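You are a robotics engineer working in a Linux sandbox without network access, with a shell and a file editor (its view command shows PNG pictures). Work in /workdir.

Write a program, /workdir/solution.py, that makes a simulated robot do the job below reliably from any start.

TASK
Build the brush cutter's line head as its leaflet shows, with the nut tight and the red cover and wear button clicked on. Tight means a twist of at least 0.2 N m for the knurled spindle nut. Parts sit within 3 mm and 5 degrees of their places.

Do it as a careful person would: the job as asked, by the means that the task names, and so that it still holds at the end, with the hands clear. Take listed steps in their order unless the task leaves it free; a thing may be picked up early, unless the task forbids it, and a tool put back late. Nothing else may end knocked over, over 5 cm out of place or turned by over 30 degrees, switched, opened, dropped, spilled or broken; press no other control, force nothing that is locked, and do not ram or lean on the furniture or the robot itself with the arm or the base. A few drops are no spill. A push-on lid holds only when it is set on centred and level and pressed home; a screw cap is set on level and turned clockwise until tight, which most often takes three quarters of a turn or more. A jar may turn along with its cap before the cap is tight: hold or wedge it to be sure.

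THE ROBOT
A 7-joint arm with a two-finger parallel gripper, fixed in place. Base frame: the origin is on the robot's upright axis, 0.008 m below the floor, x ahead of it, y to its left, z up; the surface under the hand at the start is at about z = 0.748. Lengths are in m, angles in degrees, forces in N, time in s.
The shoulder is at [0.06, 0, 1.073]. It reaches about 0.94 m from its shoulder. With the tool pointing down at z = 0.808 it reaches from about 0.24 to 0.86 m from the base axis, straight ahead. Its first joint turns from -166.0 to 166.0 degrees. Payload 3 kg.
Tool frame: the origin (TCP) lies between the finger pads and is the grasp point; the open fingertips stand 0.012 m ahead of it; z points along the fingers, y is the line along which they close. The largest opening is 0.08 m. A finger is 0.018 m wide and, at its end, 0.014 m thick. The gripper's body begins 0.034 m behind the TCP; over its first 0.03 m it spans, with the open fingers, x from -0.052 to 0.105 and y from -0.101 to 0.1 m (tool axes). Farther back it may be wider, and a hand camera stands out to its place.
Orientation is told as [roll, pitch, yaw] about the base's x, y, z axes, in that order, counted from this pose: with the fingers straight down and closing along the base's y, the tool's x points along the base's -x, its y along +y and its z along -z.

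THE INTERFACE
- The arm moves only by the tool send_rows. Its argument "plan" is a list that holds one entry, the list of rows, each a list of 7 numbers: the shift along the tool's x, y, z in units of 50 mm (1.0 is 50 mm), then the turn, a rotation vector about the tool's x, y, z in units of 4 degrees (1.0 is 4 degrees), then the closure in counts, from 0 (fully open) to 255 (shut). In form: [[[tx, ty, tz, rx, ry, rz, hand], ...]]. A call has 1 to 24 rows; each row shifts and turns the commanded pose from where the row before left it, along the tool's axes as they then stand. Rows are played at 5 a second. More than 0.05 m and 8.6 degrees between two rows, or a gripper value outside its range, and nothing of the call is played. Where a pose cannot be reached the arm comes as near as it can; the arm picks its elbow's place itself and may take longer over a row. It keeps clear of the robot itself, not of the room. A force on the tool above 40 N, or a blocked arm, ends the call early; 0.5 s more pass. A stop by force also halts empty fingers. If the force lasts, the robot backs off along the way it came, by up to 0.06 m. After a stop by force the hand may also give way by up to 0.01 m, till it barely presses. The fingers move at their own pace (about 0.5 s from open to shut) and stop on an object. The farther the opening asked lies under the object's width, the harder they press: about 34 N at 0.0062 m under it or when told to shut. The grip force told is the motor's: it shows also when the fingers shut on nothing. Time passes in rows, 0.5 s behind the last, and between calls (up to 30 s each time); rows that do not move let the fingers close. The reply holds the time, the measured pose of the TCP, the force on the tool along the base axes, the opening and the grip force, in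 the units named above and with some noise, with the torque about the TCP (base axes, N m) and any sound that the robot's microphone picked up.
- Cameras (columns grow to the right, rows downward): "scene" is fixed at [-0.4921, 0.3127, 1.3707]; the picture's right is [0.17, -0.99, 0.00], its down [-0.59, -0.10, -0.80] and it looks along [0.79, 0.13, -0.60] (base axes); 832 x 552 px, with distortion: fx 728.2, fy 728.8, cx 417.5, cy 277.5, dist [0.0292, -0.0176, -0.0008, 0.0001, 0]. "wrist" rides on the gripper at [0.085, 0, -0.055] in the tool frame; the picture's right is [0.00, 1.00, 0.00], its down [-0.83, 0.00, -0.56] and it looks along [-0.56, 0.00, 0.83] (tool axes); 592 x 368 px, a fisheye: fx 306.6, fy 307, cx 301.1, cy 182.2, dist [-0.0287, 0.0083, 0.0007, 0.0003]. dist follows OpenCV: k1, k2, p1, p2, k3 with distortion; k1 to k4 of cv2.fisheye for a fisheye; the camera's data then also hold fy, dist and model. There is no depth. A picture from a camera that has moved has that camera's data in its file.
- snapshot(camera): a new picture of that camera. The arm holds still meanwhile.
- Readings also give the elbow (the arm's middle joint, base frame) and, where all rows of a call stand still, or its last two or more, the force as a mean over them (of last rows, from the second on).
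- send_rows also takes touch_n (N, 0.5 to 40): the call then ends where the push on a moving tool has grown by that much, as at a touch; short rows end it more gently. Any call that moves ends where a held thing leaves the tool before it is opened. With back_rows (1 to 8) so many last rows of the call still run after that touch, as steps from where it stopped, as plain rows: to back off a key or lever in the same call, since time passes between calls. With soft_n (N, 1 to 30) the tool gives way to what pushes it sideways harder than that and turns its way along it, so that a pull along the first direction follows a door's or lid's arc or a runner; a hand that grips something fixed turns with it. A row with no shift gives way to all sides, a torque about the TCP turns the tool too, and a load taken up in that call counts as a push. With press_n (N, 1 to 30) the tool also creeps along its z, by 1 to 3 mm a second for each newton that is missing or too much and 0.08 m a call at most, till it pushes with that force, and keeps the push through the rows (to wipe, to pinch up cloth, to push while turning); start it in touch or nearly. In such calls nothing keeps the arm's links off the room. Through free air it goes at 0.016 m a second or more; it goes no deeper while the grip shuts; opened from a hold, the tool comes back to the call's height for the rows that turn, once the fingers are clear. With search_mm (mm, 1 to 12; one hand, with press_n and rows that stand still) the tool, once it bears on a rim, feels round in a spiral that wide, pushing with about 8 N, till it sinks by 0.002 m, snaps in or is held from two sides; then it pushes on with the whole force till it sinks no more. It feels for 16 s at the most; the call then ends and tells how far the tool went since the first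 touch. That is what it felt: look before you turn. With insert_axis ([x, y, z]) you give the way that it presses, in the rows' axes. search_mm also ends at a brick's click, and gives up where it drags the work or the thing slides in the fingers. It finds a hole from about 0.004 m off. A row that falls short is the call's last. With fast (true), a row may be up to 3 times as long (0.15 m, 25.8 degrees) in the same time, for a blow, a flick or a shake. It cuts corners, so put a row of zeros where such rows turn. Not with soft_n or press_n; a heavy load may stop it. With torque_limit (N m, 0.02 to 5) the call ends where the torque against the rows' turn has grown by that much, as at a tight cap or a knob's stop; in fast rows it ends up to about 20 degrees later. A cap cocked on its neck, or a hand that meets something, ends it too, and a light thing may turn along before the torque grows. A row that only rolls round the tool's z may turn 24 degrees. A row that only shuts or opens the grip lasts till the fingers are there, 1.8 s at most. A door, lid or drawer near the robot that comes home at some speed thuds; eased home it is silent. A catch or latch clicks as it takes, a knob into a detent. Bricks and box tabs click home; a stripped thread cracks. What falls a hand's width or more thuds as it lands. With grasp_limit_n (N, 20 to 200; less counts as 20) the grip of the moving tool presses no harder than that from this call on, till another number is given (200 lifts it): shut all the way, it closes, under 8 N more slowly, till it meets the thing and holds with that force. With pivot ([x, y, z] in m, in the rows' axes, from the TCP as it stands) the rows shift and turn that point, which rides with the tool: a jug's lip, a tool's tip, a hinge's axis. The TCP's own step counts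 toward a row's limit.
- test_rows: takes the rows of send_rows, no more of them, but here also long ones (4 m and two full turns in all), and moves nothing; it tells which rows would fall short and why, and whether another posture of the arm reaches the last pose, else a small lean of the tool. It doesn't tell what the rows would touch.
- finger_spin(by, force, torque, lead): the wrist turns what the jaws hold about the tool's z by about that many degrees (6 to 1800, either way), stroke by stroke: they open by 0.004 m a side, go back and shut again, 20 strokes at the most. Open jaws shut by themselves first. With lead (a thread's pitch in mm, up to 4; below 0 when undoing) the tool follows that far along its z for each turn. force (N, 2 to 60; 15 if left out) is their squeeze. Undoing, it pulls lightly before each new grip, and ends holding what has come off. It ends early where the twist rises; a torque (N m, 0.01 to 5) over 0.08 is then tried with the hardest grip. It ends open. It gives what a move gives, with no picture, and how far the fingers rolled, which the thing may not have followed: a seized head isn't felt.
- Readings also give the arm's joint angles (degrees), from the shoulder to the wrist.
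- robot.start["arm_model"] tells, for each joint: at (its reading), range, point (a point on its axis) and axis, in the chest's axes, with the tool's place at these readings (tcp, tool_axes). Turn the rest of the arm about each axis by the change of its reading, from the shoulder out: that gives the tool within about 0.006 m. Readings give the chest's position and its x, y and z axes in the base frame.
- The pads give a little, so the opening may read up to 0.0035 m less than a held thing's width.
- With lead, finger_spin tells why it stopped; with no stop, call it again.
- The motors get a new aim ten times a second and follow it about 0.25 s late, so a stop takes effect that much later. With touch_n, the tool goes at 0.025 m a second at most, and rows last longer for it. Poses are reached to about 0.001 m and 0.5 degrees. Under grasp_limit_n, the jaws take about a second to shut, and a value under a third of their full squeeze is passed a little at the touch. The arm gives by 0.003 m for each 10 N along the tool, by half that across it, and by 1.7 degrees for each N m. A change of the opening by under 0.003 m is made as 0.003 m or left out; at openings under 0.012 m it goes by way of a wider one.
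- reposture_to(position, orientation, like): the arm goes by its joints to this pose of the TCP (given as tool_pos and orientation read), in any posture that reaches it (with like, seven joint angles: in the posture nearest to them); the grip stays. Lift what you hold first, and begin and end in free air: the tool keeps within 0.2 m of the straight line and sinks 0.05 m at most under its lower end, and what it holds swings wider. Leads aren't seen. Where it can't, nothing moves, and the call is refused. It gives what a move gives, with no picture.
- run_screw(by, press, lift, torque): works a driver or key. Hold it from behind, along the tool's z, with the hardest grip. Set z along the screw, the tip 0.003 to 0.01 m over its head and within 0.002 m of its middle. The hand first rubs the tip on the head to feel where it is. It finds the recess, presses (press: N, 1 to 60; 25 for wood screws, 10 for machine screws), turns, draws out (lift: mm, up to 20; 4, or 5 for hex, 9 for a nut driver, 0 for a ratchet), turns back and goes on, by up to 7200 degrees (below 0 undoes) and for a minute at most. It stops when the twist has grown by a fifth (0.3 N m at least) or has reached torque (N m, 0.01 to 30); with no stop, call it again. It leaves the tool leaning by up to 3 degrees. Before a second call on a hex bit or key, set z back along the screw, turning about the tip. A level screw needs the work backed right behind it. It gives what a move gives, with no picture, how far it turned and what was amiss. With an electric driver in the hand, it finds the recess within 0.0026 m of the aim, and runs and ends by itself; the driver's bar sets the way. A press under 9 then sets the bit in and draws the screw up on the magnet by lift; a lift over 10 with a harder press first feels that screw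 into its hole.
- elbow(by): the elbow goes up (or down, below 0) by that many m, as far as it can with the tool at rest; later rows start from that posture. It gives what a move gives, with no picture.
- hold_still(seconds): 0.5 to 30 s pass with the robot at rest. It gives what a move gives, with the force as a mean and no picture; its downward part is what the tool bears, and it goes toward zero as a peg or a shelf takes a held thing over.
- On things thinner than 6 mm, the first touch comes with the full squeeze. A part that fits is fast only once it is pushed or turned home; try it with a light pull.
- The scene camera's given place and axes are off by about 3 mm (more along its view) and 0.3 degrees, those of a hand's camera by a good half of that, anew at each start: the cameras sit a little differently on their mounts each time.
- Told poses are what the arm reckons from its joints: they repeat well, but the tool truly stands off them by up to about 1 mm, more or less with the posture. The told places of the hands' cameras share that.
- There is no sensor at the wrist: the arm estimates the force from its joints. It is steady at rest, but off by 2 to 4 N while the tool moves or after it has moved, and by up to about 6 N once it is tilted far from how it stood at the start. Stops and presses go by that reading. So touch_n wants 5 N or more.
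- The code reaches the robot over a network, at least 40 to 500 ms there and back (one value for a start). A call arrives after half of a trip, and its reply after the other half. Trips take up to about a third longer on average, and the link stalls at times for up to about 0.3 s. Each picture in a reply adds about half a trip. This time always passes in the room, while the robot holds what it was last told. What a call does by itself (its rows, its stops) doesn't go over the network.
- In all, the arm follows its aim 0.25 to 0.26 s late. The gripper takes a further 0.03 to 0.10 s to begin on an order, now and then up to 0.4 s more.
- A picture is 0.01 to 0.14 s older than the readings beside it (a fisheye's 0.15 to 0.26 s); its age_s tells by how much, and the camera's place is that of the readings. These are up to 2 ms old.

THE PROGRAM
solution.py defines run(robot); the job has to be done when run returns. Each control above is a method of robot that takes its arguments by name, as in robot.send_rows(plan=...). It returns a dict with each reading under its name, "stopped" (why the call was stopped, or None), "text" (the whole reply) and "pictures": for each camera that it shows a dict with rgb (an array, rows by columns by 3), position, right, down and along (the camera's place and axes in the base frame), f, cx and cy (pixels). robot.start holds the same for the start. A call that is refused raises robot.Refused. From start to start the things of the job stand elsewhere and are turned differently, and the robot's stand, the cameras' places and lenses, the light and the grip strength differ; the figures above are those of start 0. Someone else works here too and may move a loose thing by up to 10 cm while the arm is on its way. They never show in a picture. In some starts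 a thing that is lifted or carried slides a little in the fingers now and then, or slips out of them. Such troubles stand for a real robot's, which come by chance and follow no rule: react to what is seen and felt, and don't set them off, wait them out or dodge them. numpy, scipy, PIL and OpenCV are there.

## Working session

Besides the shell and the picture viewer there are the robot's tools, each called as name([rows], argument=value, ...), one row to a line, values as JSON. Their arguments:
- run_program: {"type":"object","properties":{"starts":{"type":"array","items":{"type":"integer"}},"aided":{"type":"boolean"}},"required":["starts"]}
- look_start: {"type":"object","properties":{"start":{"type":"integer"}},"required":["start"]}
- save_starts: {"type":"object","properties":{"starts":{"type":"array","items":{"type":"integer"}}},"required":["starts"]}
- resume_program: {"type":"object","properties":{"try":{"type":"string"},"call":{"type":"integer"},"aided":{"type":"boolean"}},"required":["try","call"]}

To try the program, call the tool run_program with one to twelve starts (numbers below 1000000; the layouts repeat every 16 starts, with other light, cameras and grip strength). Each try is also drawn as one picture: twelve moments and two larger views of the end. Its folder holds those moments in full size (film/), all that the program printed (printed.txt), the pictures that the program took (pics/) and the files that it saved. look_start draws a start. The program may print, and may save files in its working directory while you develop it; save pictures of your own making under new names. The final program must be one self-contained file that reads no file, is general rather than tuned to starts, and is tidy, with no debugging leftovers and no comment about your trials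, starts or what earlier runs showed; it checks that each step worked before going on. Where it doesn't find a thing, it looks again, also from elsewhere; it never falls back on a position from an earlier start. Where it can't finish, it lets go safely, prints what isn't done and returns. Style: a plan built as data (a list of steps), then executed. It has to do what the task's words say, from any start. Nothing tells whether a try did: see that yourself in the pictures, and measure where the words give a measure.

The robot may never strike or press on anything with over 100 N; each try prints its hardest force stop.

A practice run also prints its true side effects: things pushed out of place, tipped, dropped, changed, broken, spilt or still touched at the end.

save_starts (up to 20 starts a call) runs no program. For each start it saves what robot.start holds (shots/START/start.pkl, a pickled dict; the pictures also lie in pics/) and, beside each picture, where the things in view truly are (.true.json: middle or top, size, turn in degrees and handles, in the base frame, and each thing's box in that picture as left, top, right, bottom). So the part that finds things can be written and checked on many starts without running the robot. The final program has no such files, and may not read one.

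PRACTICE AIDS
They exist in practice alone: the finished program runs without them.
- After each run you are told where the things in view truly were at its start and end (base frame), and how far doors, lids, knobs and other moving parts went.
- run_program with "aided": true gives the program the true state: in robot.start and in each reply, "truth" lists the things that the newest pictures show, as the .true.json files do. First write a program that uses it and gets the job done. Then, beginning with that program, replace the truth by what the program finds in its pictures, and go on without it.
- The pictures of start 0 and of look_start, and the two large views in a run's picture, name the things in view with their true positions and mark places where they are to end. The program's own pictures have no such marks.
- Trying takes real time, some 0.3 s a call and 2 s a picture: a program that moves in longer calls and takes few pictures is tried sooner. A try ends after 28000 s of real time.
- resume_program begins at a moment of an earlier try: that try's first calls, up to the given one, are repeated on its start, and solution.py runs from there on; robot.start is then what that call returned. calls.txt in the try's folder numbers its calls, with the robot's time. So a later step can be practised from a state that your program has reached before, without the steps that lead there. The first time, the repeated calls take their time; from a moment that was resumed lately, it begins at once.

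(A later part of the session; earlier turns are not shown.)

View /workdir/pics/m0.png

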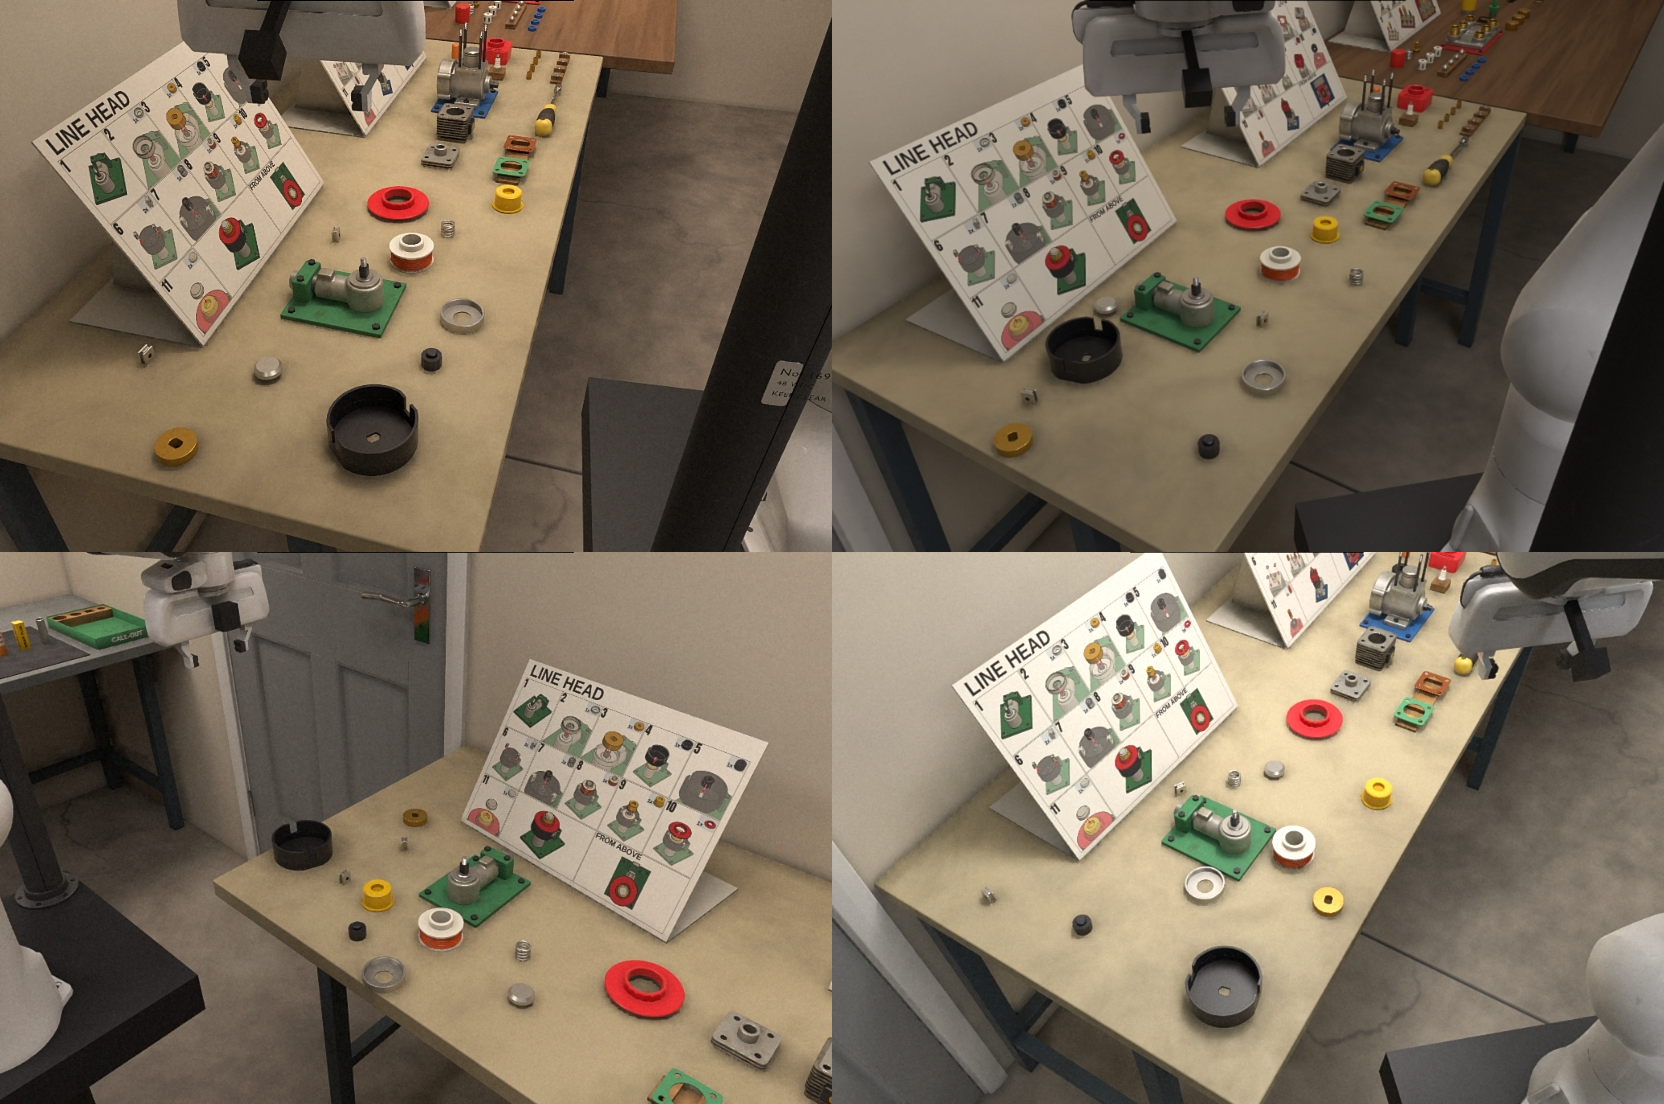

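View /workdir/pics/m1.png

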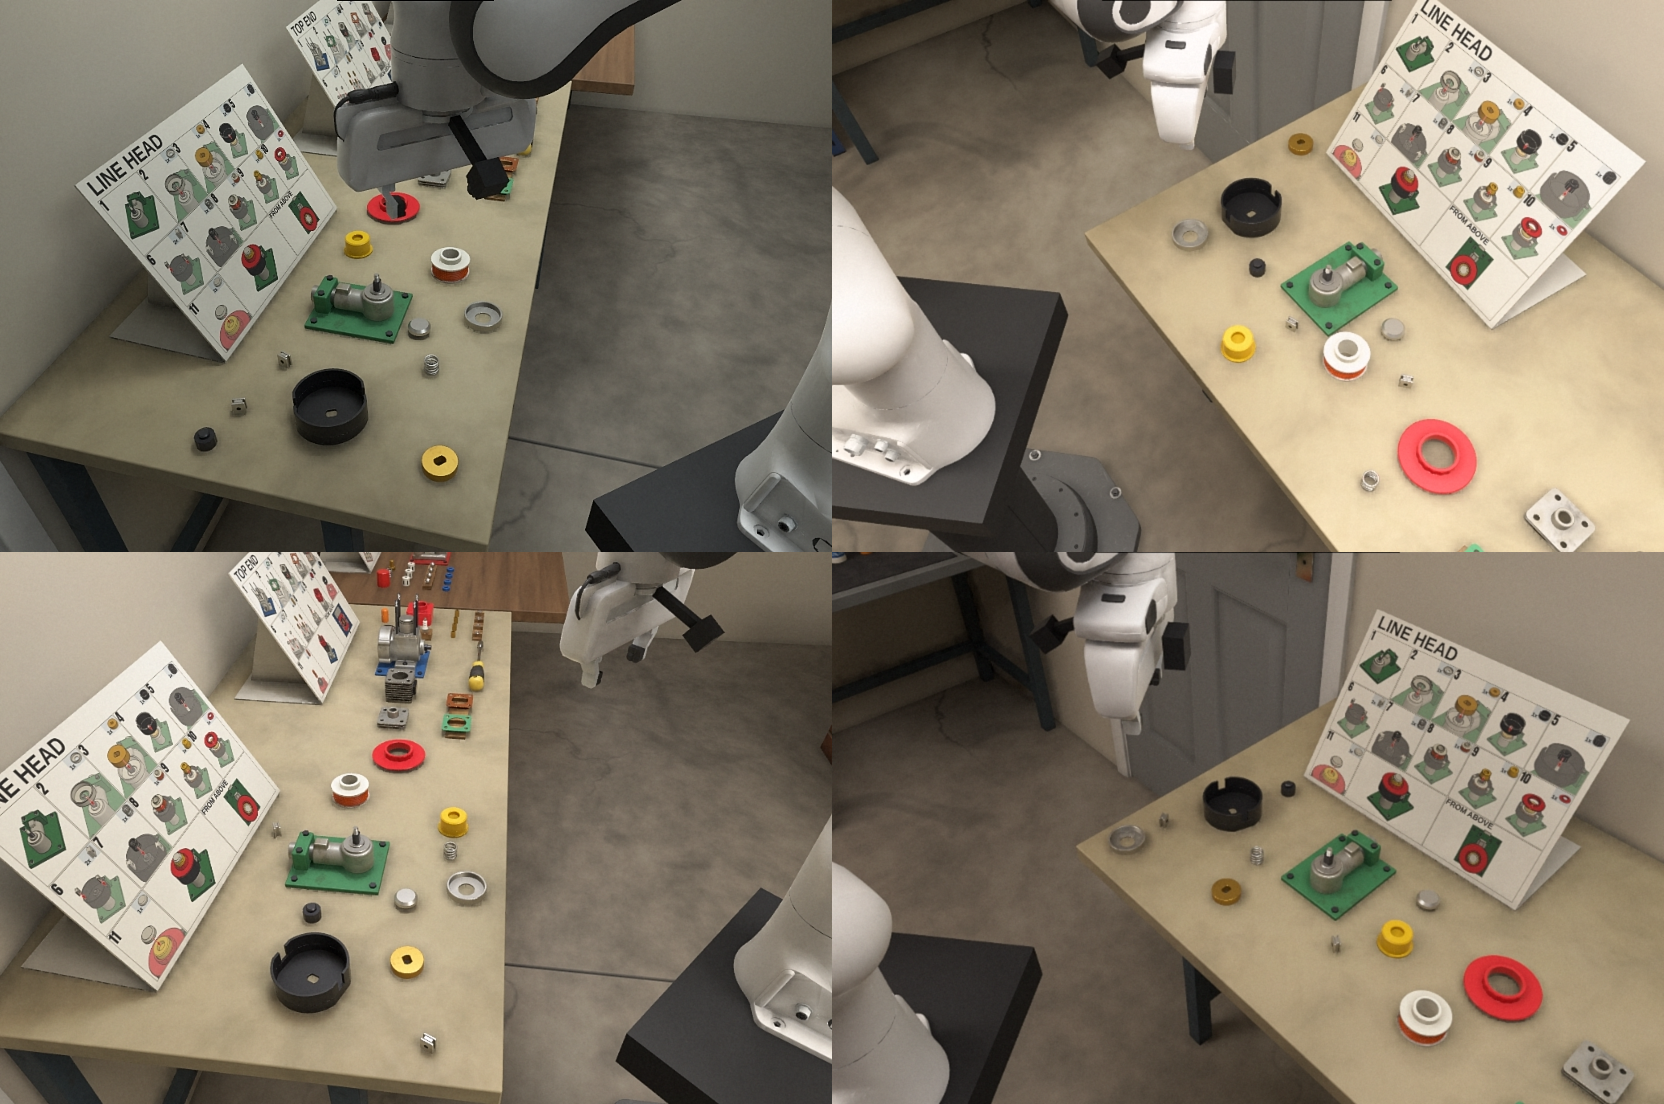

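View /workdir/pics/m2.png

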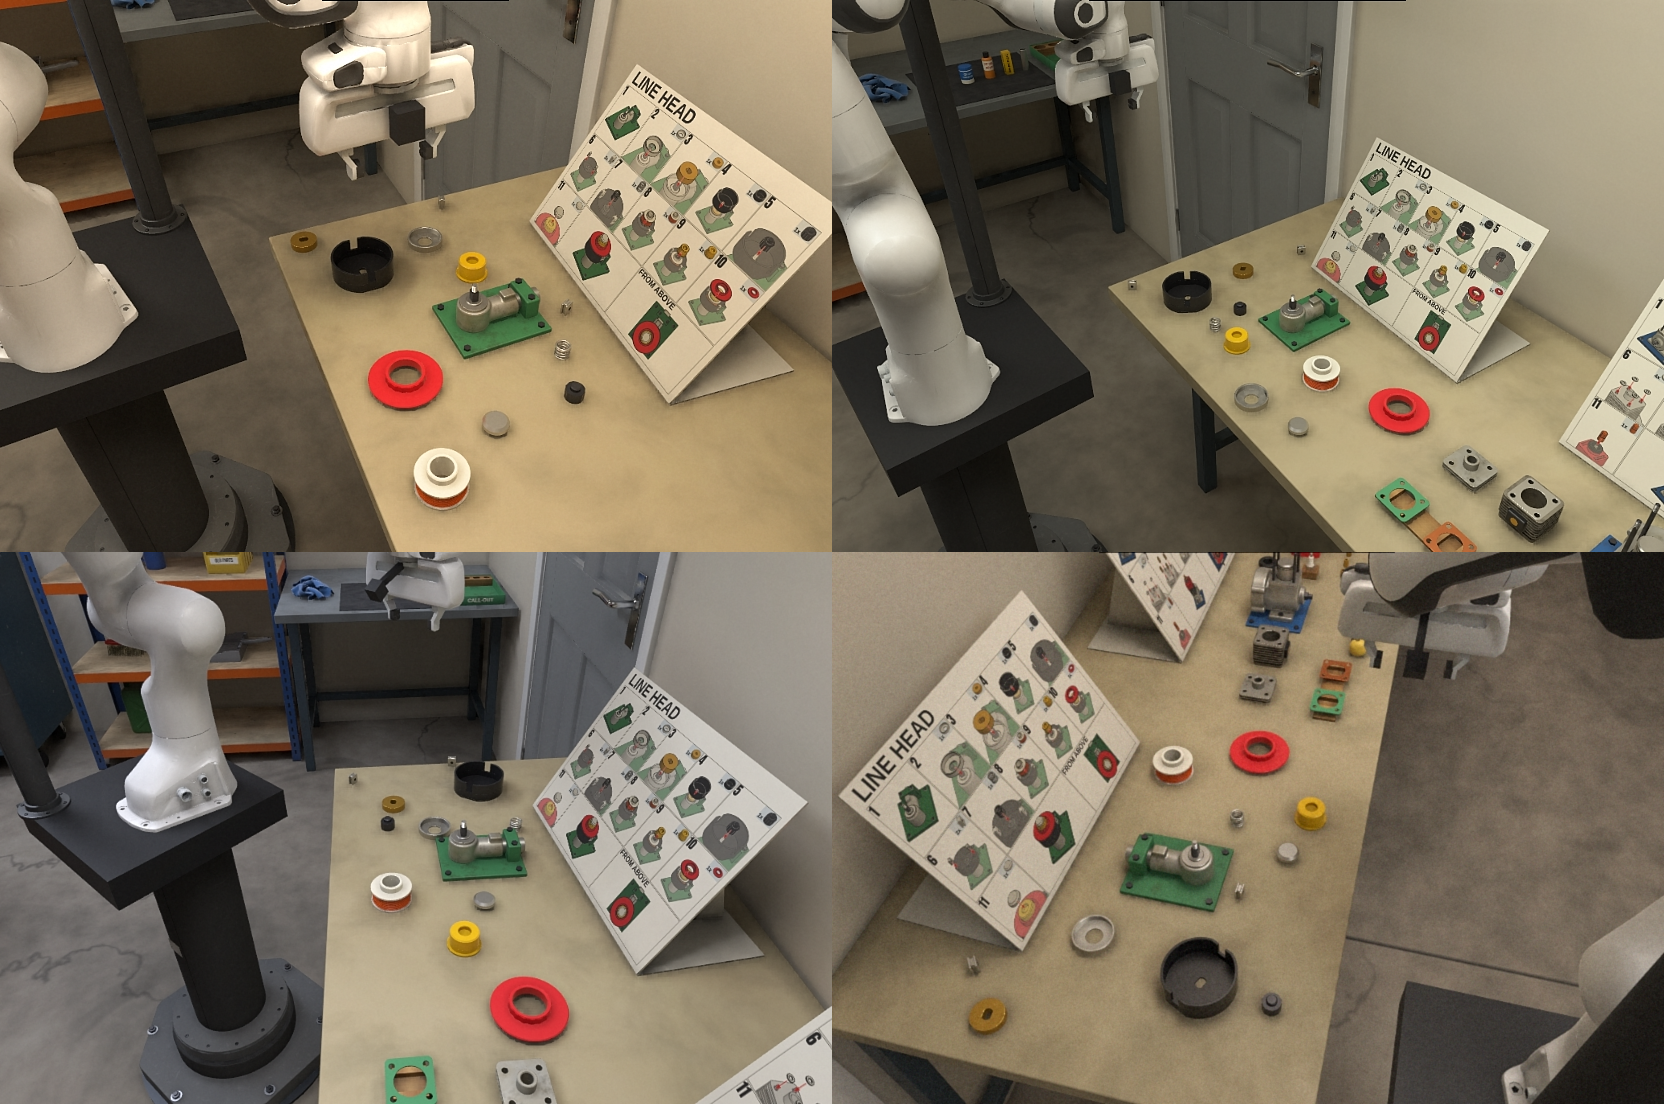

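View /workdir/pics/m3.png

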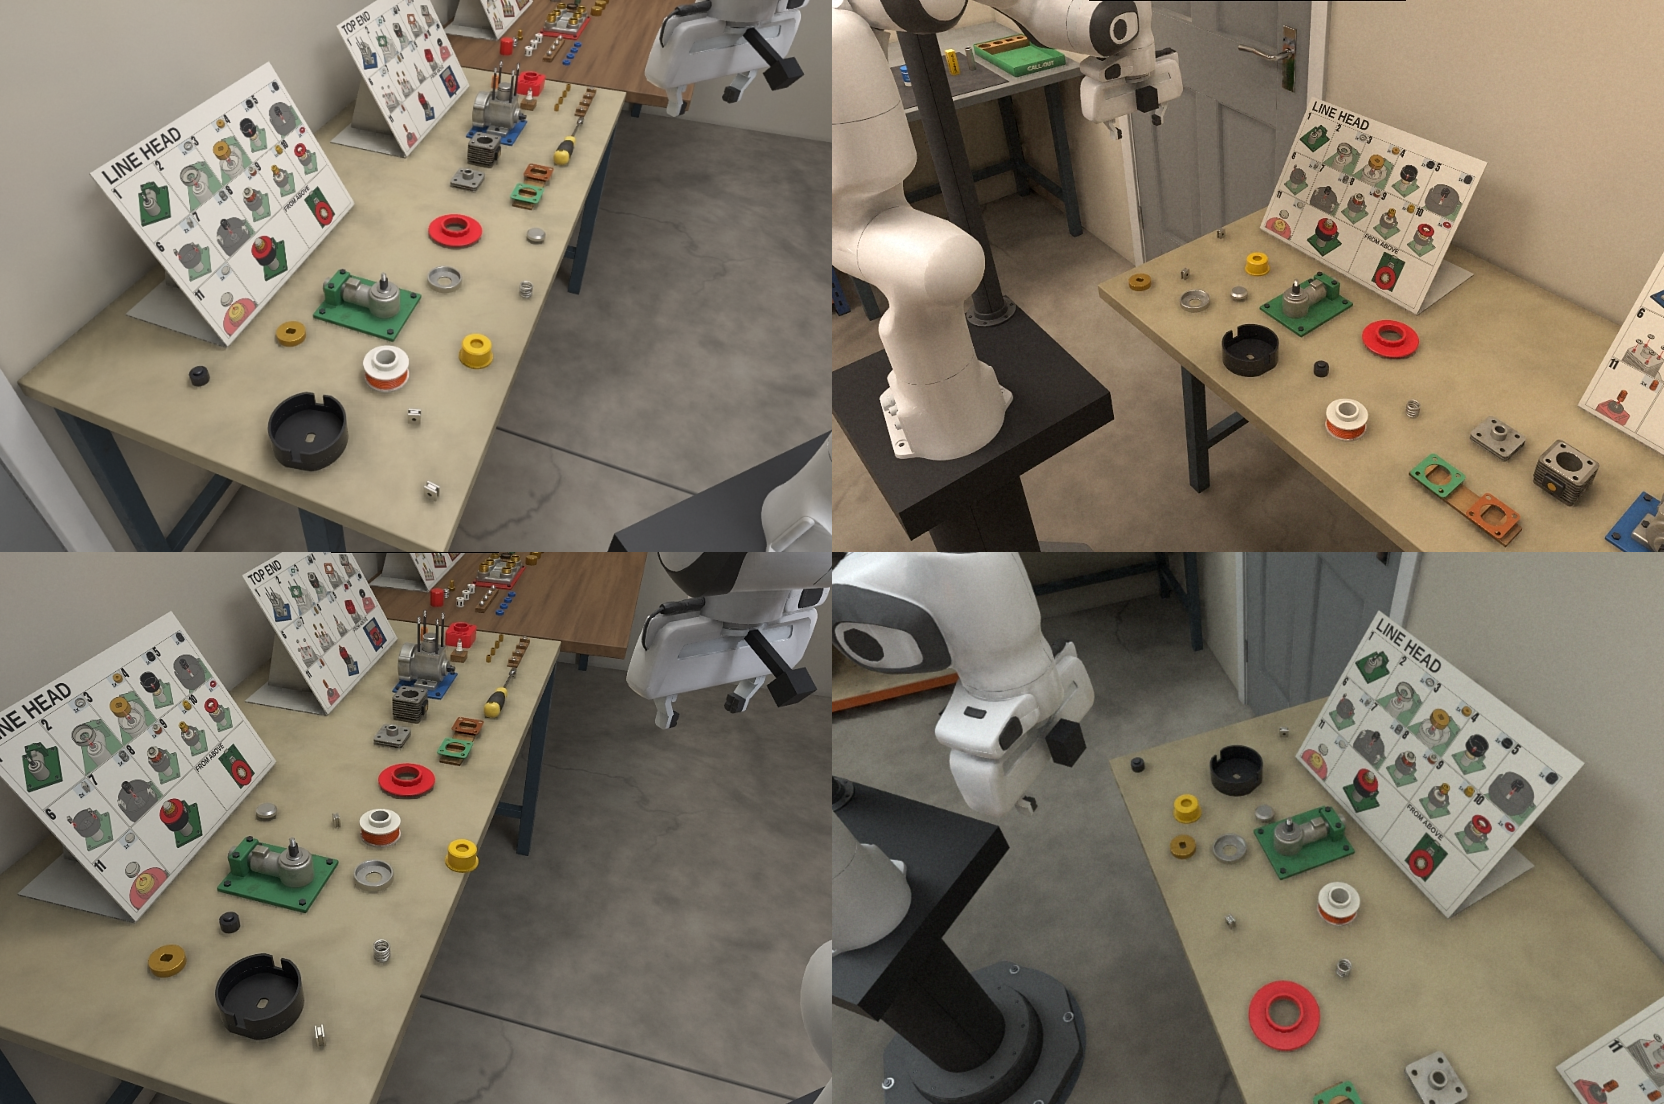

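```bash
cd /workdir; python3 -c "
import json
names=set()
for s in range(16):
  for c in ['scene','wrist']:
    t=json.load(open(f'shots/{s}/pics/000_{c}.true.json'))
    for x in t['things']:
        if x['name'] not in names or 'leaflet' in x['name']: print(s,c,x)
        names.add(x['name'])
import numpy as np
for s in range(16):
    t=json.load(open(f'shots/{s}/pics/000_scene.true.json'))
    print(s,[tuple(int(round(v*1000)) for v in x['size']) for x in t['things'][:11]])
"
```

```text
0 scene {'name': 'grass cup', 'centre': [0.238, 0.379, 0.754], 'size': [0.058, 0.058, 0.012], 'yaw': 17.0, 'tilt': 0, 'foot_top_z': [0.748, 0.76], 'box': [440, 298, 485, 333]}
0 scene {'name': 'drive plate', 'centre': [-0.03, 0.656, 0.754], 'size': [0.044, 0.044, 0.012], 'yaw': 68.0, 'tilt': 0, 'foot_top_z': [0.748, 0.76], 'box': [154, 427, 199, 467]}
0 scene {'name': 'spool housing', 'centre': [0.02, 0.451, 0.766], 'size': [0.092, 0.098, 0.036], 'yaw': 132.0, 'tilt': 0, 'foot_top_z': [0.748, 0.784], 'box': [326, 384, 418, 476]}
0 scene {'name': 'line eyelet', 'centre': [0.388, 0.59, 0.758], 'size': [0.01, 0.017, 0.019], 'yaw': 94.0, 'tilt': 0, 'foot_top_z': [0.748, 0.767], 'box': [331, 227, 341, 243]}
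0 scene {'name': 'bump spring', 'centre': [0.432, 0.425, 0.759], 'size': [0.023, 0.023, 0.021], 'yaw': -51.0, 'tilt': 0, 'foot_top_z': [0.748, 0.769], 'box': [441, 220, 455, 237]}
0 scene {'name': 'wound line spool', 'centre': [0.355, 0.468, 0.767], 'size': [0.064, 0.064, 0.038], 'yaw': -177.0, 'tilt': 0, 'foot_top_z': [0.748, 0.786], 'box': [389, 233, 434, 273]}
0 scene {'name': 'bump knob', 'centre': [0.53, 0.341, 0.762], 'size': [0.05, 0.05, 0.028], 'yaw': 105.0, 'tilt': 0, 'foot_top_z': [0.748, 0.776], 'box': [492, 184, 523, 214]}
0 scene {'name': 'knurled spindle nut', 'centre': [0.146, 0.406, 0.759], 'size': [0.026, 0.026, 0.022], 'yaw': -153.0, 'tilt': 0, 'foot_top_z': [0.748, 0.77], 'box': [421, 348, 442, 371]}
0 scene {'name': 'spool cover', 'centre': [0.499, 0.515, 0.758], 'size': [0.1, 0.1, 0.02], 'yaw': -31.0, 'tilt': 0, 'foot_top_z': [0.748, 0.768], 'box': [367, 186, 429, 220]}
0 scene {'name': 'wear button', 'centre': [0.098, 0.597, 0.756], 'size': [0.034, 0.034, 0.015], 'yaw': -59.0, 'tilt': 0, 'foot_top_z': [0.748, 0.763], 'box': [254, 357, 283, 379]}
1 scene {'name': 'line head leaflet', 'centre': [0.682, 0.486, 0.875], 'size': [0.42, 0.193, 0.265], 'yaw': -40.0, 'tilt': 0, 'foot_top_z': [0.743, 1.008], 'box': [36, 63, 345, 364]}
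1 wrist {'name': 'line head leaflet', 'centre': [0.682, 0.486, 0.875], 'size': [0.42, 0.193, 0.265], 'yaw': -40.0, 'tilt': 0, 'foot_top_z': [0.743, 1.008], 'box': [296, 110, 586, 397]}
3 scene {'name': 'base gasket', 'centre': [0.747, -0.015, 0.752], 'size': [0.06, 0.056, 0.002], 'yaw': -41.0, 'tilt': 0, 'foot_top_z': [0.751, 0.753], 'box': [561, 145, 602, 174]}
5 scene {'name': 'line head leaflet', 'centre': [0.751, 0.449, 0.876], 'size': [0.42, 0.193, 0.265], 'yaw': -52.0, 'tilt': 0, 'foot_top_z': [0.743, 1.009], 'box': [494, -1, 815, 330]}
5 wrist {'name': 'line head leaflet', 'centre': [0.751, 0.449, 0.876], 'size': [0.42, 0.193, 0.265], 'yaw': -52.0, 'tilt': 0, 'foot_top_z': [0.743, 1.009], 'box': [254, 195, 534, 399]}
8 scene {'name': 'line head leaflet', 'centre': [0.357, 0.797, 0.865], 'size': [0.42, 0.193, 0.265], 'yaw': -10.0, 'tilt': 0, 'foot_top_z': [0.732, 0.998], 'box': [529, 63, 839, 406]}
8 wrist {'name': 'line head leaflet', 'centre': [0.357, 0.797, 0.865], 'size': [0.42, 0.193, 0.265], 'yaw': -10.0, 'tilt': 0, 'foot_top_z': [0.732, 0.998], 'box': [419, -31, 624, 389]}
11 scene {'name': 'copper head gasket', 'centre': [0.758, 0.41, 0.76], 'size': [0.054, 0.054, 0.001], 'yaw': 0.0, 'tilt': 0, 'foot_top_z': [0.76, 0.761], 'box': [487, 107, 520, 129]}
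11 scene {'name': 'cylinder head', 'centre': [0.683, 0.54, 0.759], 'size': [0.064, 0.058, 0.028], 'yaw': 0.0, 'tilt': 0, 'foot_top_z': [0.745, 0.773], 'box': [407, 121, 445, 152]}
0 [(58, 58, 12), (44, 44, 12), (92, 98, 36), (10, 17, 19), (10, 17, 19), (23, 23, 21), (64, 64, 38), (50, 50, 28), (26, 26, 22), (100, 100, 20), (34, 34, 15)]
1 [(58, 58, 12), (44, 44, 12), (92, 98, 36), (10, 17, 19), (10, 17, 19), (23, 23, 21), (64, 64, 38), (50, 50, 28), (26, 26, 22), (100, 100, 20), (34, 34, 15)]
2 [(58, 58, 12), (44, 44, 12), (92, 98, 36), (10, 17, 19), (10, 17, 19), (23, 23, 21), (64, 64, 38), (50, 50, 28), (26, 26, 22), (100, 100, 20), (34, 34, 15)]
3 [(58, 58, 12), (44, 44, 12), (92, 98, 36), (10, 17, 19), (10, 17, 19), (23, 23, 21), (64, 64, 38), (50, 50, 28), (26, 26, 22), (100, 100, 20), (34, 34, 15)]
4 [(58, 58, 12), (44, 44, 12), (92, 98, 36), (10, 17, 19), (10, 17, 19), (23, 23, 21), (64, 64, 38), (50, 50, 28), (26, 26, 22), (100, 100, 20), (34, 34, 15)]
5 [(58, 58, 12), (44, 44, 12), (92, 98, 36), (10, 17, 19), (10, 17, 19), (23, 23, 21), (64, 64, 38), (50, 50, 28), (26, 26, 22), (100, 100, 20), (34, 34, 15)]
6 [(58, 58, 12), (44, 44, 12), (92, 98, 36), (10, 17, 19), (10, 17, 19), (23, 23, 21), (64, 64, 38), (50, 50, 28), (26, 26, 22), (100, 100, 20), (34, 34, 15)]
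7 [(58, 58, 12), (44, 44, 12), (92, 98, 36), (10, 17, 19), (10, 17, 19), (23, 23, 21), (64, 64, 38), (50, 50, 28), (26, 26, 22), (100, 100, 20), (34, 34, 15)]
8 [(58, 58, 12), (44, 44, 12), (92, 98, 36), (10, 17, 19), (10, 17, 19), (23, 23, 21), (64, 64, 38), (50, 50, 28), (26, 26, 22), (100, 100, 20), (34, 34, 15)]
9 [(58, 58, 12), (44, 44, 12), (92, 98, 36), (10, 17, 19), (10, 17, 19), (23, 23, 21), (64, 64, 38), (50, 50, 28), (26, 26, 22), (100, 100, 20), (34, 34, 15)]
10 [(58, 58, 12), (44, 44, 12), (92, 98, 36), (10, 17, 19), (10, 17, 19), (23, 23, 21), (64, 64, 38), (50, 50, 28), (26, 26, 22), (100, 100, 20), (34, 34, 15)]
11 [(58, 58, 12), (44, 44, 12), (92, 98, 36), (10, 17, 19), (10, 17, 19), (23, 23, 21), (64, 64, 38), (50, 50, 28), (26, 26, 22), (100, 100, 20), (34, 34, 15)]
12 [(58, 58, 12), (44, 44, 12), (92, 98, 36), (10, 17, 19), (10, 17, 19), (23, 23, 21), (64, 64, 38), (50, 50, 28), (26, 26, 22), (100, 100, 20), (34, 34, 15)]
13 [(58, 58, 12), (44, 44, 12), (92, 98, 36), (10, 17, 19), (10, 17, 19), (23, 23, 21), (64, 64, 38), (50, 50, 28), (26, 26, 22), (100, 100, 20), (34, 34, 15)]
14 [(58, 58, 12), (44, 44, 12), (92, 98, 36), (10, 17, 19), (10, 17, 19), (23, 23, 21), (64, 64, 38), (50, 50, 28), (26, 26, 22), (100, 100, 20), (34, 34, 15)]
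15 [(58, 58, 12), (44, 44, 12), (92, 98, 36), (10, 17, 19), (10, 17, 19), (23, 23, 21), (64, 64, 38), (50, 50, 28), (26, 26, 22), (100, 100, 20), (34, 34, 15)]
```

```bash
mkdir -p /workdir/dev && cd /workdir && cat > dev/xlib.py <<'EOF'
import numpy as np, cv2, pickle
from scipy.spatial.transform import Rotation as Rot
R0 = np.diag([-1.0, 1.0, -1.0])
def rot(o): return Rot.from_euler('xyz', o, degrees=True).as_matrix() @ R0
def down(yaw, lean=0.0):
    return Rot.from_euler('z', yaw, degrees=True).as_matrix() @ Rot.from_euler('y', -lean, degrees=True).as_matrix() @ R0
CAM = np.array([0.085, 0, -0.055]); CAMA = np.array([-0.56, 0, 0.828])
class Arm:
    def __init__(s, robot):
        s.r = robot; s.last = robot.start; s.hand = 0; s.log = []
        if robot.start['gripper_force'] > 5: s.hand = 255
        s.sync()
    def sync(s):
        s.p = np.array(s.last['tool_pos']); s.R = rot(s.last['orientation'])
    def show(s, tag=''):
        l = s.last
        print(tag, 't', l['clock'], 'p', l['tool_pos'], 'o', l['orientation'], 'F', l['force'], 'T', l['ft_torque'], 'gap', l['finger_gap'], l['gripper_force'], 'stop', l['stopped'], {k: v for k, v in l.items() if k not in ('clock','tool_pos','orientation','force','ft_torque','finger_gap','gripper_force','stopped','text','pictures','truth','elbow','chest position','chest axes','arm_model')})
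    def send(s, rows, **kw):
        s.last = s.r.send_rows(plan=[[[float(v) for v in r] for r in rows]], **kw)
        return s.last
    def move(s, p, R=None, step=0.04, dstep=8, settle=0, **kw):
        s.sync()
        R = s.R if R is None else R
        p = np.array(p, float)
        rv = Rot.from_matrix(s.R.T @ R).as_rotvec()
        n = int(max(1, np.ceil(np.linalg.norm(p - s.p) / step), np.ceil(np.degrees(np.linalg.norm(rv)) / dstep)))
        rows = []; Rc = s.R
        for i in range(n):
            rows.append([*(Rc.T @ (p - s.p) / n / 0.05), *(np.degrees(rv) / n / 4), s.hand])
            Rc = Rc @ Rot.from_rotvec(rv / n).as_matrix()
        rows += [[0] * 6 + [s.hand]] * settle
        for i in range(0, len(rows), 24):
            s.send(rows[i:i + 24], **kw)
            if s.last['stopped']: break
        s.sync()
        return s.last
    def grip(s, gap, **kw):
        s.hand = int(round(255 * (1 - gap / 0.08)))
        return s.send([[0] * 6 + [s.hand]] * 2, **kw)
    def snap(s, tag, cam='wrist'):
        r = s.r.snapshot(camera=cam)
        s.log.append((tag, r))
        return r['pictures'][cam]
    def save(s):
        pickle.dump(s.log, open('log.pkl', 'wb'))
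    def look(s, target, yaw, dist, lean=0.0):
        R = down(yaw, lean)
        p = np.array(target) - R @ (CAMA * dist + CAM)
        s.move(p, R, settle=1)
        print('err', np.round((s.p - p) * 1000, 1))
EOF
cat > dev/x1.py <<'EOF'
def run(robot):
    a = Arm(robot)
    print(robot.start['truth'])
    c = np.array([0.682, 0.486, 0.875]); X = np.array([0.766, -0.643, 0]); Y = np.array([0.643, 0.766, 0]); Z = np.array([0, 0, 1.])
    U = Y * 0.574 + Z * 0.819
    a.look(c, 50, 0.30, 21); a.show(); a.snap('leaf')
    print(a.last['text']); print(a.last.keys(), a.last['pictures'].keys())
    for v in (0.085, 0.0, -0.07):
        for u in (-0.125, 0, 0.125):
            a.look(c + u * X + v * U, 50, 0.15, 21); a.show(); a.snap('leaf')
    a.move(a.p + [-0.03, -0.03, 0.08])
    a.save()
EOF
cat dev/xlib.py dev/x1.py > solution.py
```

```text
(no output)
```

run_program(starts=[1], aided=true)

```text
start 1: the program ran to its end; ended at 22 s after 21 calls; force stops 0; side effects: none; picture: runs/002_start1/film.png
truly, at the start (base frame, m): grass cup middle [0.359, 0.21, 0.749], turned 140.0 degrees; drive plate middle [0.312, 0.525, 0.749], turned 10.0 degrees; spool housing middle [0.448, 0.439, 0.761], turned -27.0 degrees; line eyelet middle [0.38, 0.509, 0.752], turned -26.0 degrees; line eyelet middle [0.474, 0.187, 0.752], turned -139.0 degrees; bump spring middle [0.548, 0.022, 0.753], turned 152.0 degrees; wound line spool middle [0.599, 0.132, 0.762], turned -33.0 degrees; bump knob middle [0.688, 0.033, 0.757], turned 11.0 degrees; knurled spindle nut middle [0.254, 0.298, 0.754], turned 54.0 degrees; spool cover middle [0.775, 0.141, 0.753], turned -144.0 degrees; wear button middle [0.553, 0.407, 0.75], turned -36.0 degrees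; line head leaflet middle [0.682, 0.486, 0.875], turned -40.0 degrees
truly, at the end (base frame, m): grass cup middle [0.359, 0.21, 0.749], turned 140.0 degrees; drive plate middle [0.312, 0.525, 0.749], turned 10.0 degrees; spool housing middle [0.448, 0.439, 0.761], turned -27.0 degrees; line eyelet middle [0.38, 0.509, 0.752], turned -26.0 degrees; line eyelet middle [0.474, 0.187, 0.752], turned -139.0 degrees; bump spring middle [0.548, 0.022, 0.753], turned 152.0 degrees; wound line spool middle [0.599, 0.132, 0.762], turned -33.0 degrees; bump knob middle [0.688, 0.033, 0.757], turned 11.0 degrees; knurled spindle nut middle [0.254, 0.298, 0.754], turned 54.0 degrees; spool cover middle [0.775, 0.141, 0.753], turned -144.0 degrees; wear button middle [0.553, 0.407, 0.75], turned -36.0 degrees; line head leaflet middle [0.682, 0.486, 0.875], turned -40.0 degrees; cylinder head middle [0.82, 0.003, 0.757], turned -42.0 degrees
truly, parts that move: door lever turns from 0 (shut) to 40 (open) degrees: -0 at the start, -0 to -0 on the way, -0 at the end
joints allow a turn about the tool's z of", 'chest position', 'chest axes', 'truth', 'pictures']) dict_keys([])
err [-1.1  0.4 -0.5]
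 t 4.3 p [0.6012, 0.5859, 1.0091] o [-0.1, -20.8, 50.0] F [-0.5, -0.3, 1.5] T [-0.13, -0.09, 0.08] gap 0.0799 0.1 stop None {'joint angles': [50.1, 38.5, -3.9, 78.0, 4.8, 42.8, -5.5], "joints allow a turn about the tool's z of": [140.0, -220.0]}
err [ 0.5  0.2 -0.3]
 t 6.2 p [0.6985, 0.5053, 1.0093] o [0.2, -20.9, 50.1] F [0.7, 0.2, 1.0] T [-0.12, 0.09, 0.05] gap 0.0799 0.1 stop None {'joint angles': [39.1, 42.7, -2.1, 70.7, 8.2, 46.4, -16.9], "joints allow a turn about the tool's z of": [150.0, -210.0]}
err [-0.1 -0.1  0.5]
 t 8.1 p [0.7937, 0.4246, 1.0101] o [-0.2, -21.2, 49.9] F [1.1, 0.3, 1.8] T [-0.16, 0.13, 0.07] gap 0.0799 0.1 stop None {'joint angles': [29.4, 53.3, -1.1, 51.9, 9.9, 55.2, -25.2], "joints allow a turn about the tool's z of": [150.0, -190.0]}
err [-0.4 -0.7  1.3]
 t 10.5 p [0.5705, 0.5474, 0.9413] o [0.2, -21.0, 49.9] F [-0.1, -1.7, 2.5] T [0.01, 0.03, 0.15] gap 0.0799 0.0 stop None {'joint angles': [50.1, 34.3, -3.5, 96.0, 6.4, 28.9, -7.5], "joints allow a turn about the tool's z of": [150.0, -230.0]}
err [ 0.2  0.2 -0.8]
 t 12.2 p [0.6669, 0.4679, 0.9392] o [0.3, -21.0, 49.9] F [1.4, 0.4, 3.3] T [-0.2, 0.17, 0.0] gap 0.0799 0.2 stop None {'joint angles': [37.9, 37.6, -0.8, 90.2, 9.9, 32.1, -20.1], "joints allow a turn about the tool's z of": [160.0, -220.0]}
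err [-0.5  0.1  0.9]
 t 14.1 p [0.7619, 0.3874, 0.9409] o [-0.2, -21.1, 50.2] F [-0.9, -0.1, 1.9] T [-0.12, -0.09, 0.04] gap 0.0799 0.0 stop None {'joint angles': [27.5, 44.6, 0.7, 77.4, 11.5, 38.8, -30.1], "joints allow a turn about the tool's z of": [160.0, -200.0]}
err [ 0.   0.5 -0.4]
 t 16.5 p [0.5451, 0.5178, 0.8822] o [0.0, -21.0, 49.9] F [0.4, -0.2, 1.6] T [-0.08, 0.0, 0.04] gap 0.0799 0.1 stop None {'joint angles': [50.4, 34.2, -3.5, 106.3, 8.3, 18.8, -9.4], "joints allow a turn about the tool's z of": [160.0, -240.0]}
err [ 0.8 -0.2  0.1]
 t 18.2 p [0.6416, 0.4367, 0.8827] o [0.1, -20.9, 49.9] F [1.7, 0.3, 3.6] T [-0.12, 0.27, 0.12] gap 0.0799 0.0 stop None {'joint angles': [36.0, 36.8, 1.0, 101.1, 11.1, 22.1, -22.8], "joints allow a turn about the tool's z of": [170.0, -230.0]}
err [-0.6  0.1 -0. ]
 t 20.0 p [0.736, 0.3567, 0.8826] o [0.0, -20.9, 49.9] F [0.2, -1.6, 1.7] T [0.06, 0.13, 0.14] gap 0.0799 0.0 stop None {'joint angles': [24.4, 42.9, 3.4, 89.7, 12.4, 28.8, -33.3], "joints allow a turn about the tool's z of": [170.0, -210.0]}
```

```bash
cd /workdir; ls runs/002_start1 runs/002_start1/*/; head -c 1500 runs/002_start1/calls.txt; sed -n 2,20p runs/002_start1/printed.txt | cut -c1-400; python3 -c "
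import pickle,cv2,numpy as np
L=pickle.load(open('runs/002_start1/log.pkl','rb'))
ims=[r['pictures']['wrist']['rgb'][::-1,::-1,::-1] for t,r in L][1:]
cv2.imwrite('pics/leaf.png',np.vstack([np.hstack(ims[i*3:i*3+3]) for i in range(3)]))
"
```

```text
runs/002_start1:
calls.txt
film
film.png
log.pkl
pics
printed.txt
solution.py

runs/002_start1/film/:
00_0s.png
01_0s.png
02_6s.png
03_6s.png
04_6s.png
05_12s.png
06_12s.png
07_18s.png
08_18s.png
09_18s.png
10_22s.png
11_22s.png

runs/002_start1/pics/:
000_scene.json
000_scene.png
000_wrist.json
000_wrist.png
002_wrist.json
002_wrist.png
004_wrist.json
004_wrist.png
007_wrist.json
007_wrist.png
009_wrist.json
009_wrist.png
011_wrist.json
011_wrist.png
014_wrist.json
014_wrist.png
016_wrist.json
016_wrist.png
018_wrist.json
018_wrist.png
021_wrist.json
021_wrist.png
023_wrist.json
023_wrist.png
1 2.2 s send_rows
2 2.3 s snapshot
3 4.3 s send_rows
4 4.4 s snapshot
5 6.2 s send_rows
6 6.3 s snapshot
7 8.1 s send_rows
8 8.2 s snapshot
9 10.5 s send_rows
10 10.6 s snapshot
11 12.2 s send_rows
12 12.3 s snapshot
13 14.1 s send_rows
14 14.2 s snapshot
15 16.5 s send_rows
16 16.6 s snapshot
17 18.2 s send_rows
18 18.3 s snapshot
19 20.0 s send_rows
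20 20.1 s snapshot
21 21.5 s send_rows
err [ 0.5 -0.7 -0.7]
 t 2.2 p [0.5881, 0.3728, 1.0251] o [-0.1, -21.1, 50.0] F [0.9, 0.1, 2.6] T [-0.18, 0.08, 0.24] gap 0.0799 0.0 stop None {'joint angles': [38.1, 11.2, -3.4, 117.8, 11.6, 31.0, -24.0], "joints allow a turn about the tool's z of": [150.0, -190.0]}
clock: 2.2
tool_pos: [0.5881, 0.3728, 1.0251]
orientation: [-0.1, -21.1, 50.0]
force: [0.9, 0.1, 2.6]
ft_torque: [-0.18, 0.08, 0.24]
finger_gap: 0.0799
gripper_force: 0.0
joint angles: [38.1, 11.2, -3.4, 117.8, 11.6, 31.0, -24.0]
elbow: [0.1749, 0.0841, 1.367]
joints allow a turn about the tool's z of: [150.0, -190.0]
chest position: [0.0002, -0.0001, 1.073]
chest axes: [[1.0, 0.0, 0.0], [0.0, 1.0, 0.0], [0.0, 0.0, 1.0]]
dict_keys(['stopped', 'text', 'clock', 'tool_pos', 'orientation', 'force', 'ft_torque', 'finger_gap', 'gripper_force', 'joint angles', 'elbow', "joints allow a turn about the tool's z of", 'chest position', 'chest axes', 'truth', 'pictures']) dict_keys([])
err [-1.1  0.4 -0.5]
 t 4.3 p [0.6012, 0.5859, 1.0091] o [-0.1, -20.8, 50.0] F [-0.5, -0.3, 1.5] T [-0.13, -0.09, 0.08] gap 0.0799 0.1 stop None {'joint angles': [50.1, 38.5, -3.9, 78.0, 4.8, 42.8, -5.5], "joints allow a turn about the tool's z of": [140.0, -220.0]}
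err [ 0.5  0.2 -0.3]
 t 6.2 p [0.6985, 0.5053, 1.0093] o [0.2, -20.9, 50.1] F [0.7, 0.2, 1.0] T [-0.12, 0.09, 0.05] gap 0.0799 0.1 stop None {'joint angles': [39.1, 42.7, -2.1, 70.7, 8.2, 46.4, -16.9], "joints allow a turn about the tool's z of": [150.0, -210.0]}
```

View /workdir/pics/leaf.png

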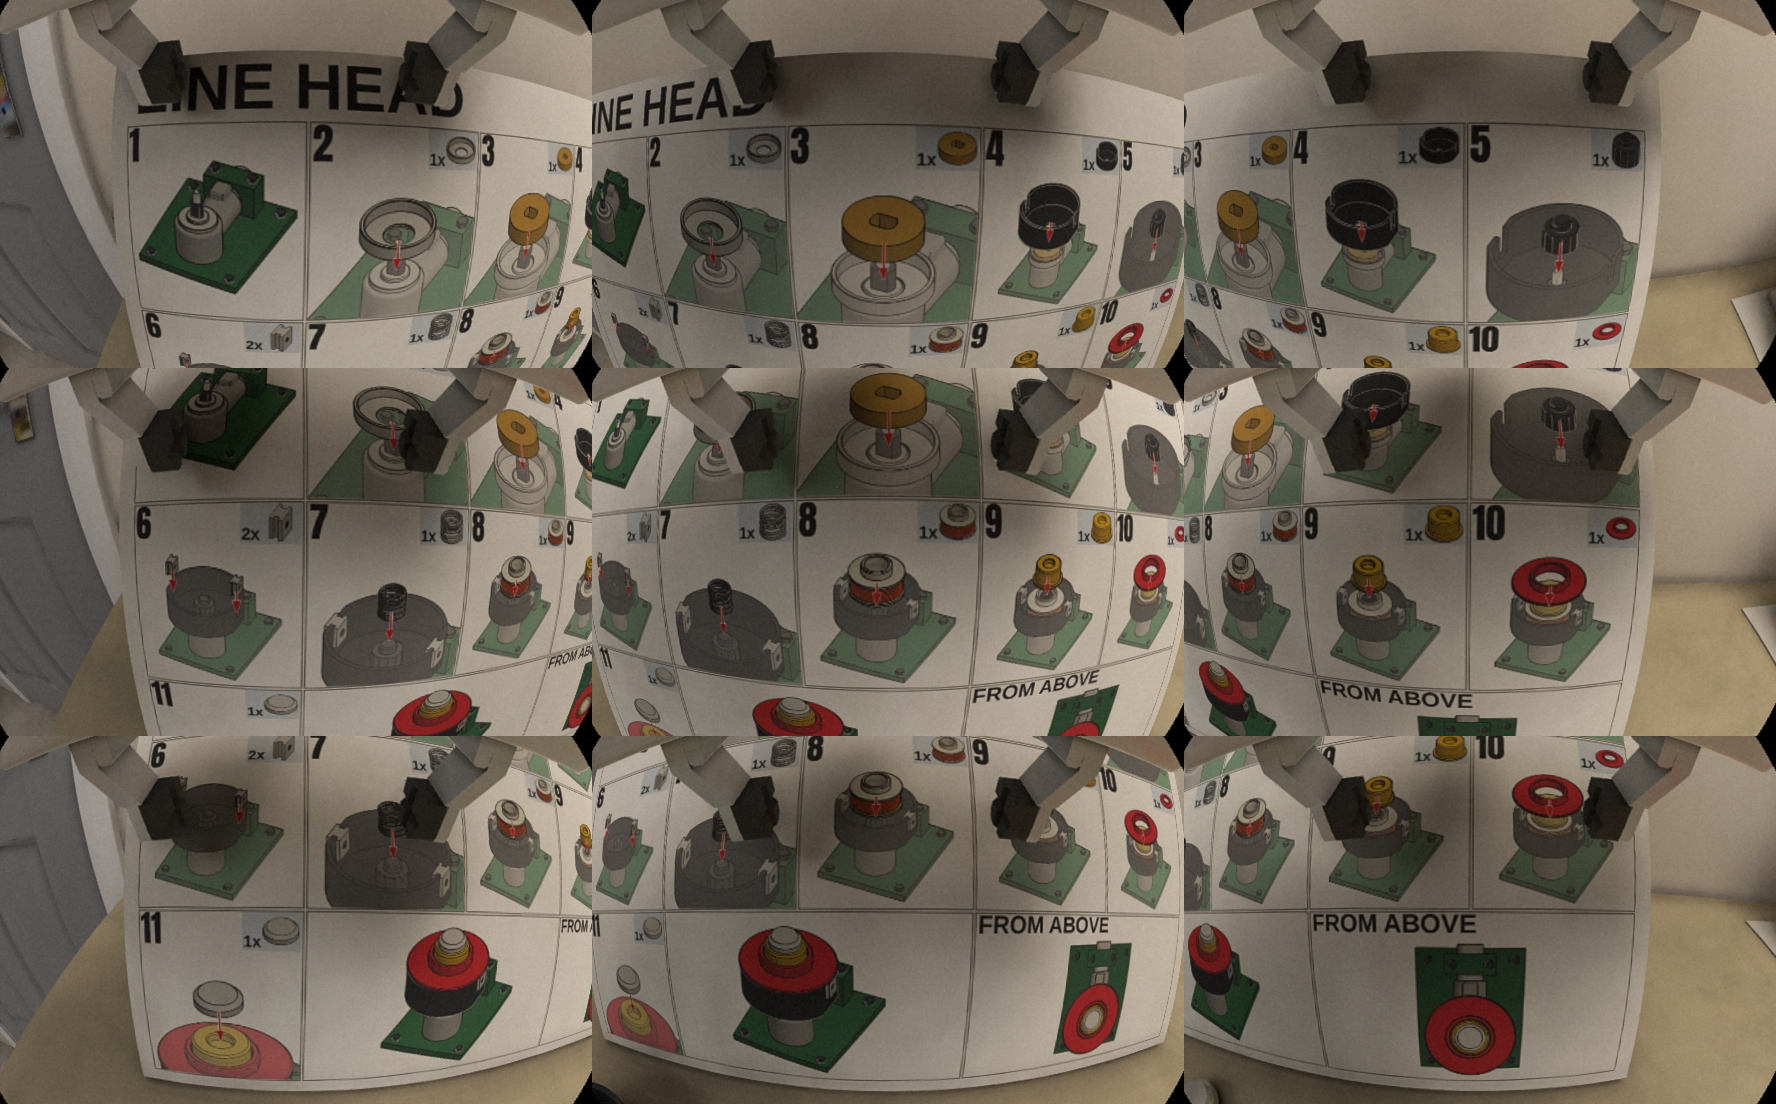

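```bash
cd /workdir; python3 -c "
import cv2,numpy as np
im=cv2.imread('pics/leaf.png')
cs=[(215,225),(397,240),(883,255),(1368,240),(1556,245),(210,610),(385,620),(880,610),(1375,610),(1553,610),(222,1020),(800,995)]
T=[cv2.resize(im[y-75:y+75,x-75:x+75],None,fx=2.8,fy=2.8,interpolation=cv2.INTER_CUBIC) for x,y in cs]
o=np.vstack([np.hstack(T[i*4:i*4+4]) for i in range(3)])
cv2.imwrite('pics/a.png',(np.clip(o/150,0,1)**0.8*255).astype('uint8'))
"
```

```text
(no output)
```

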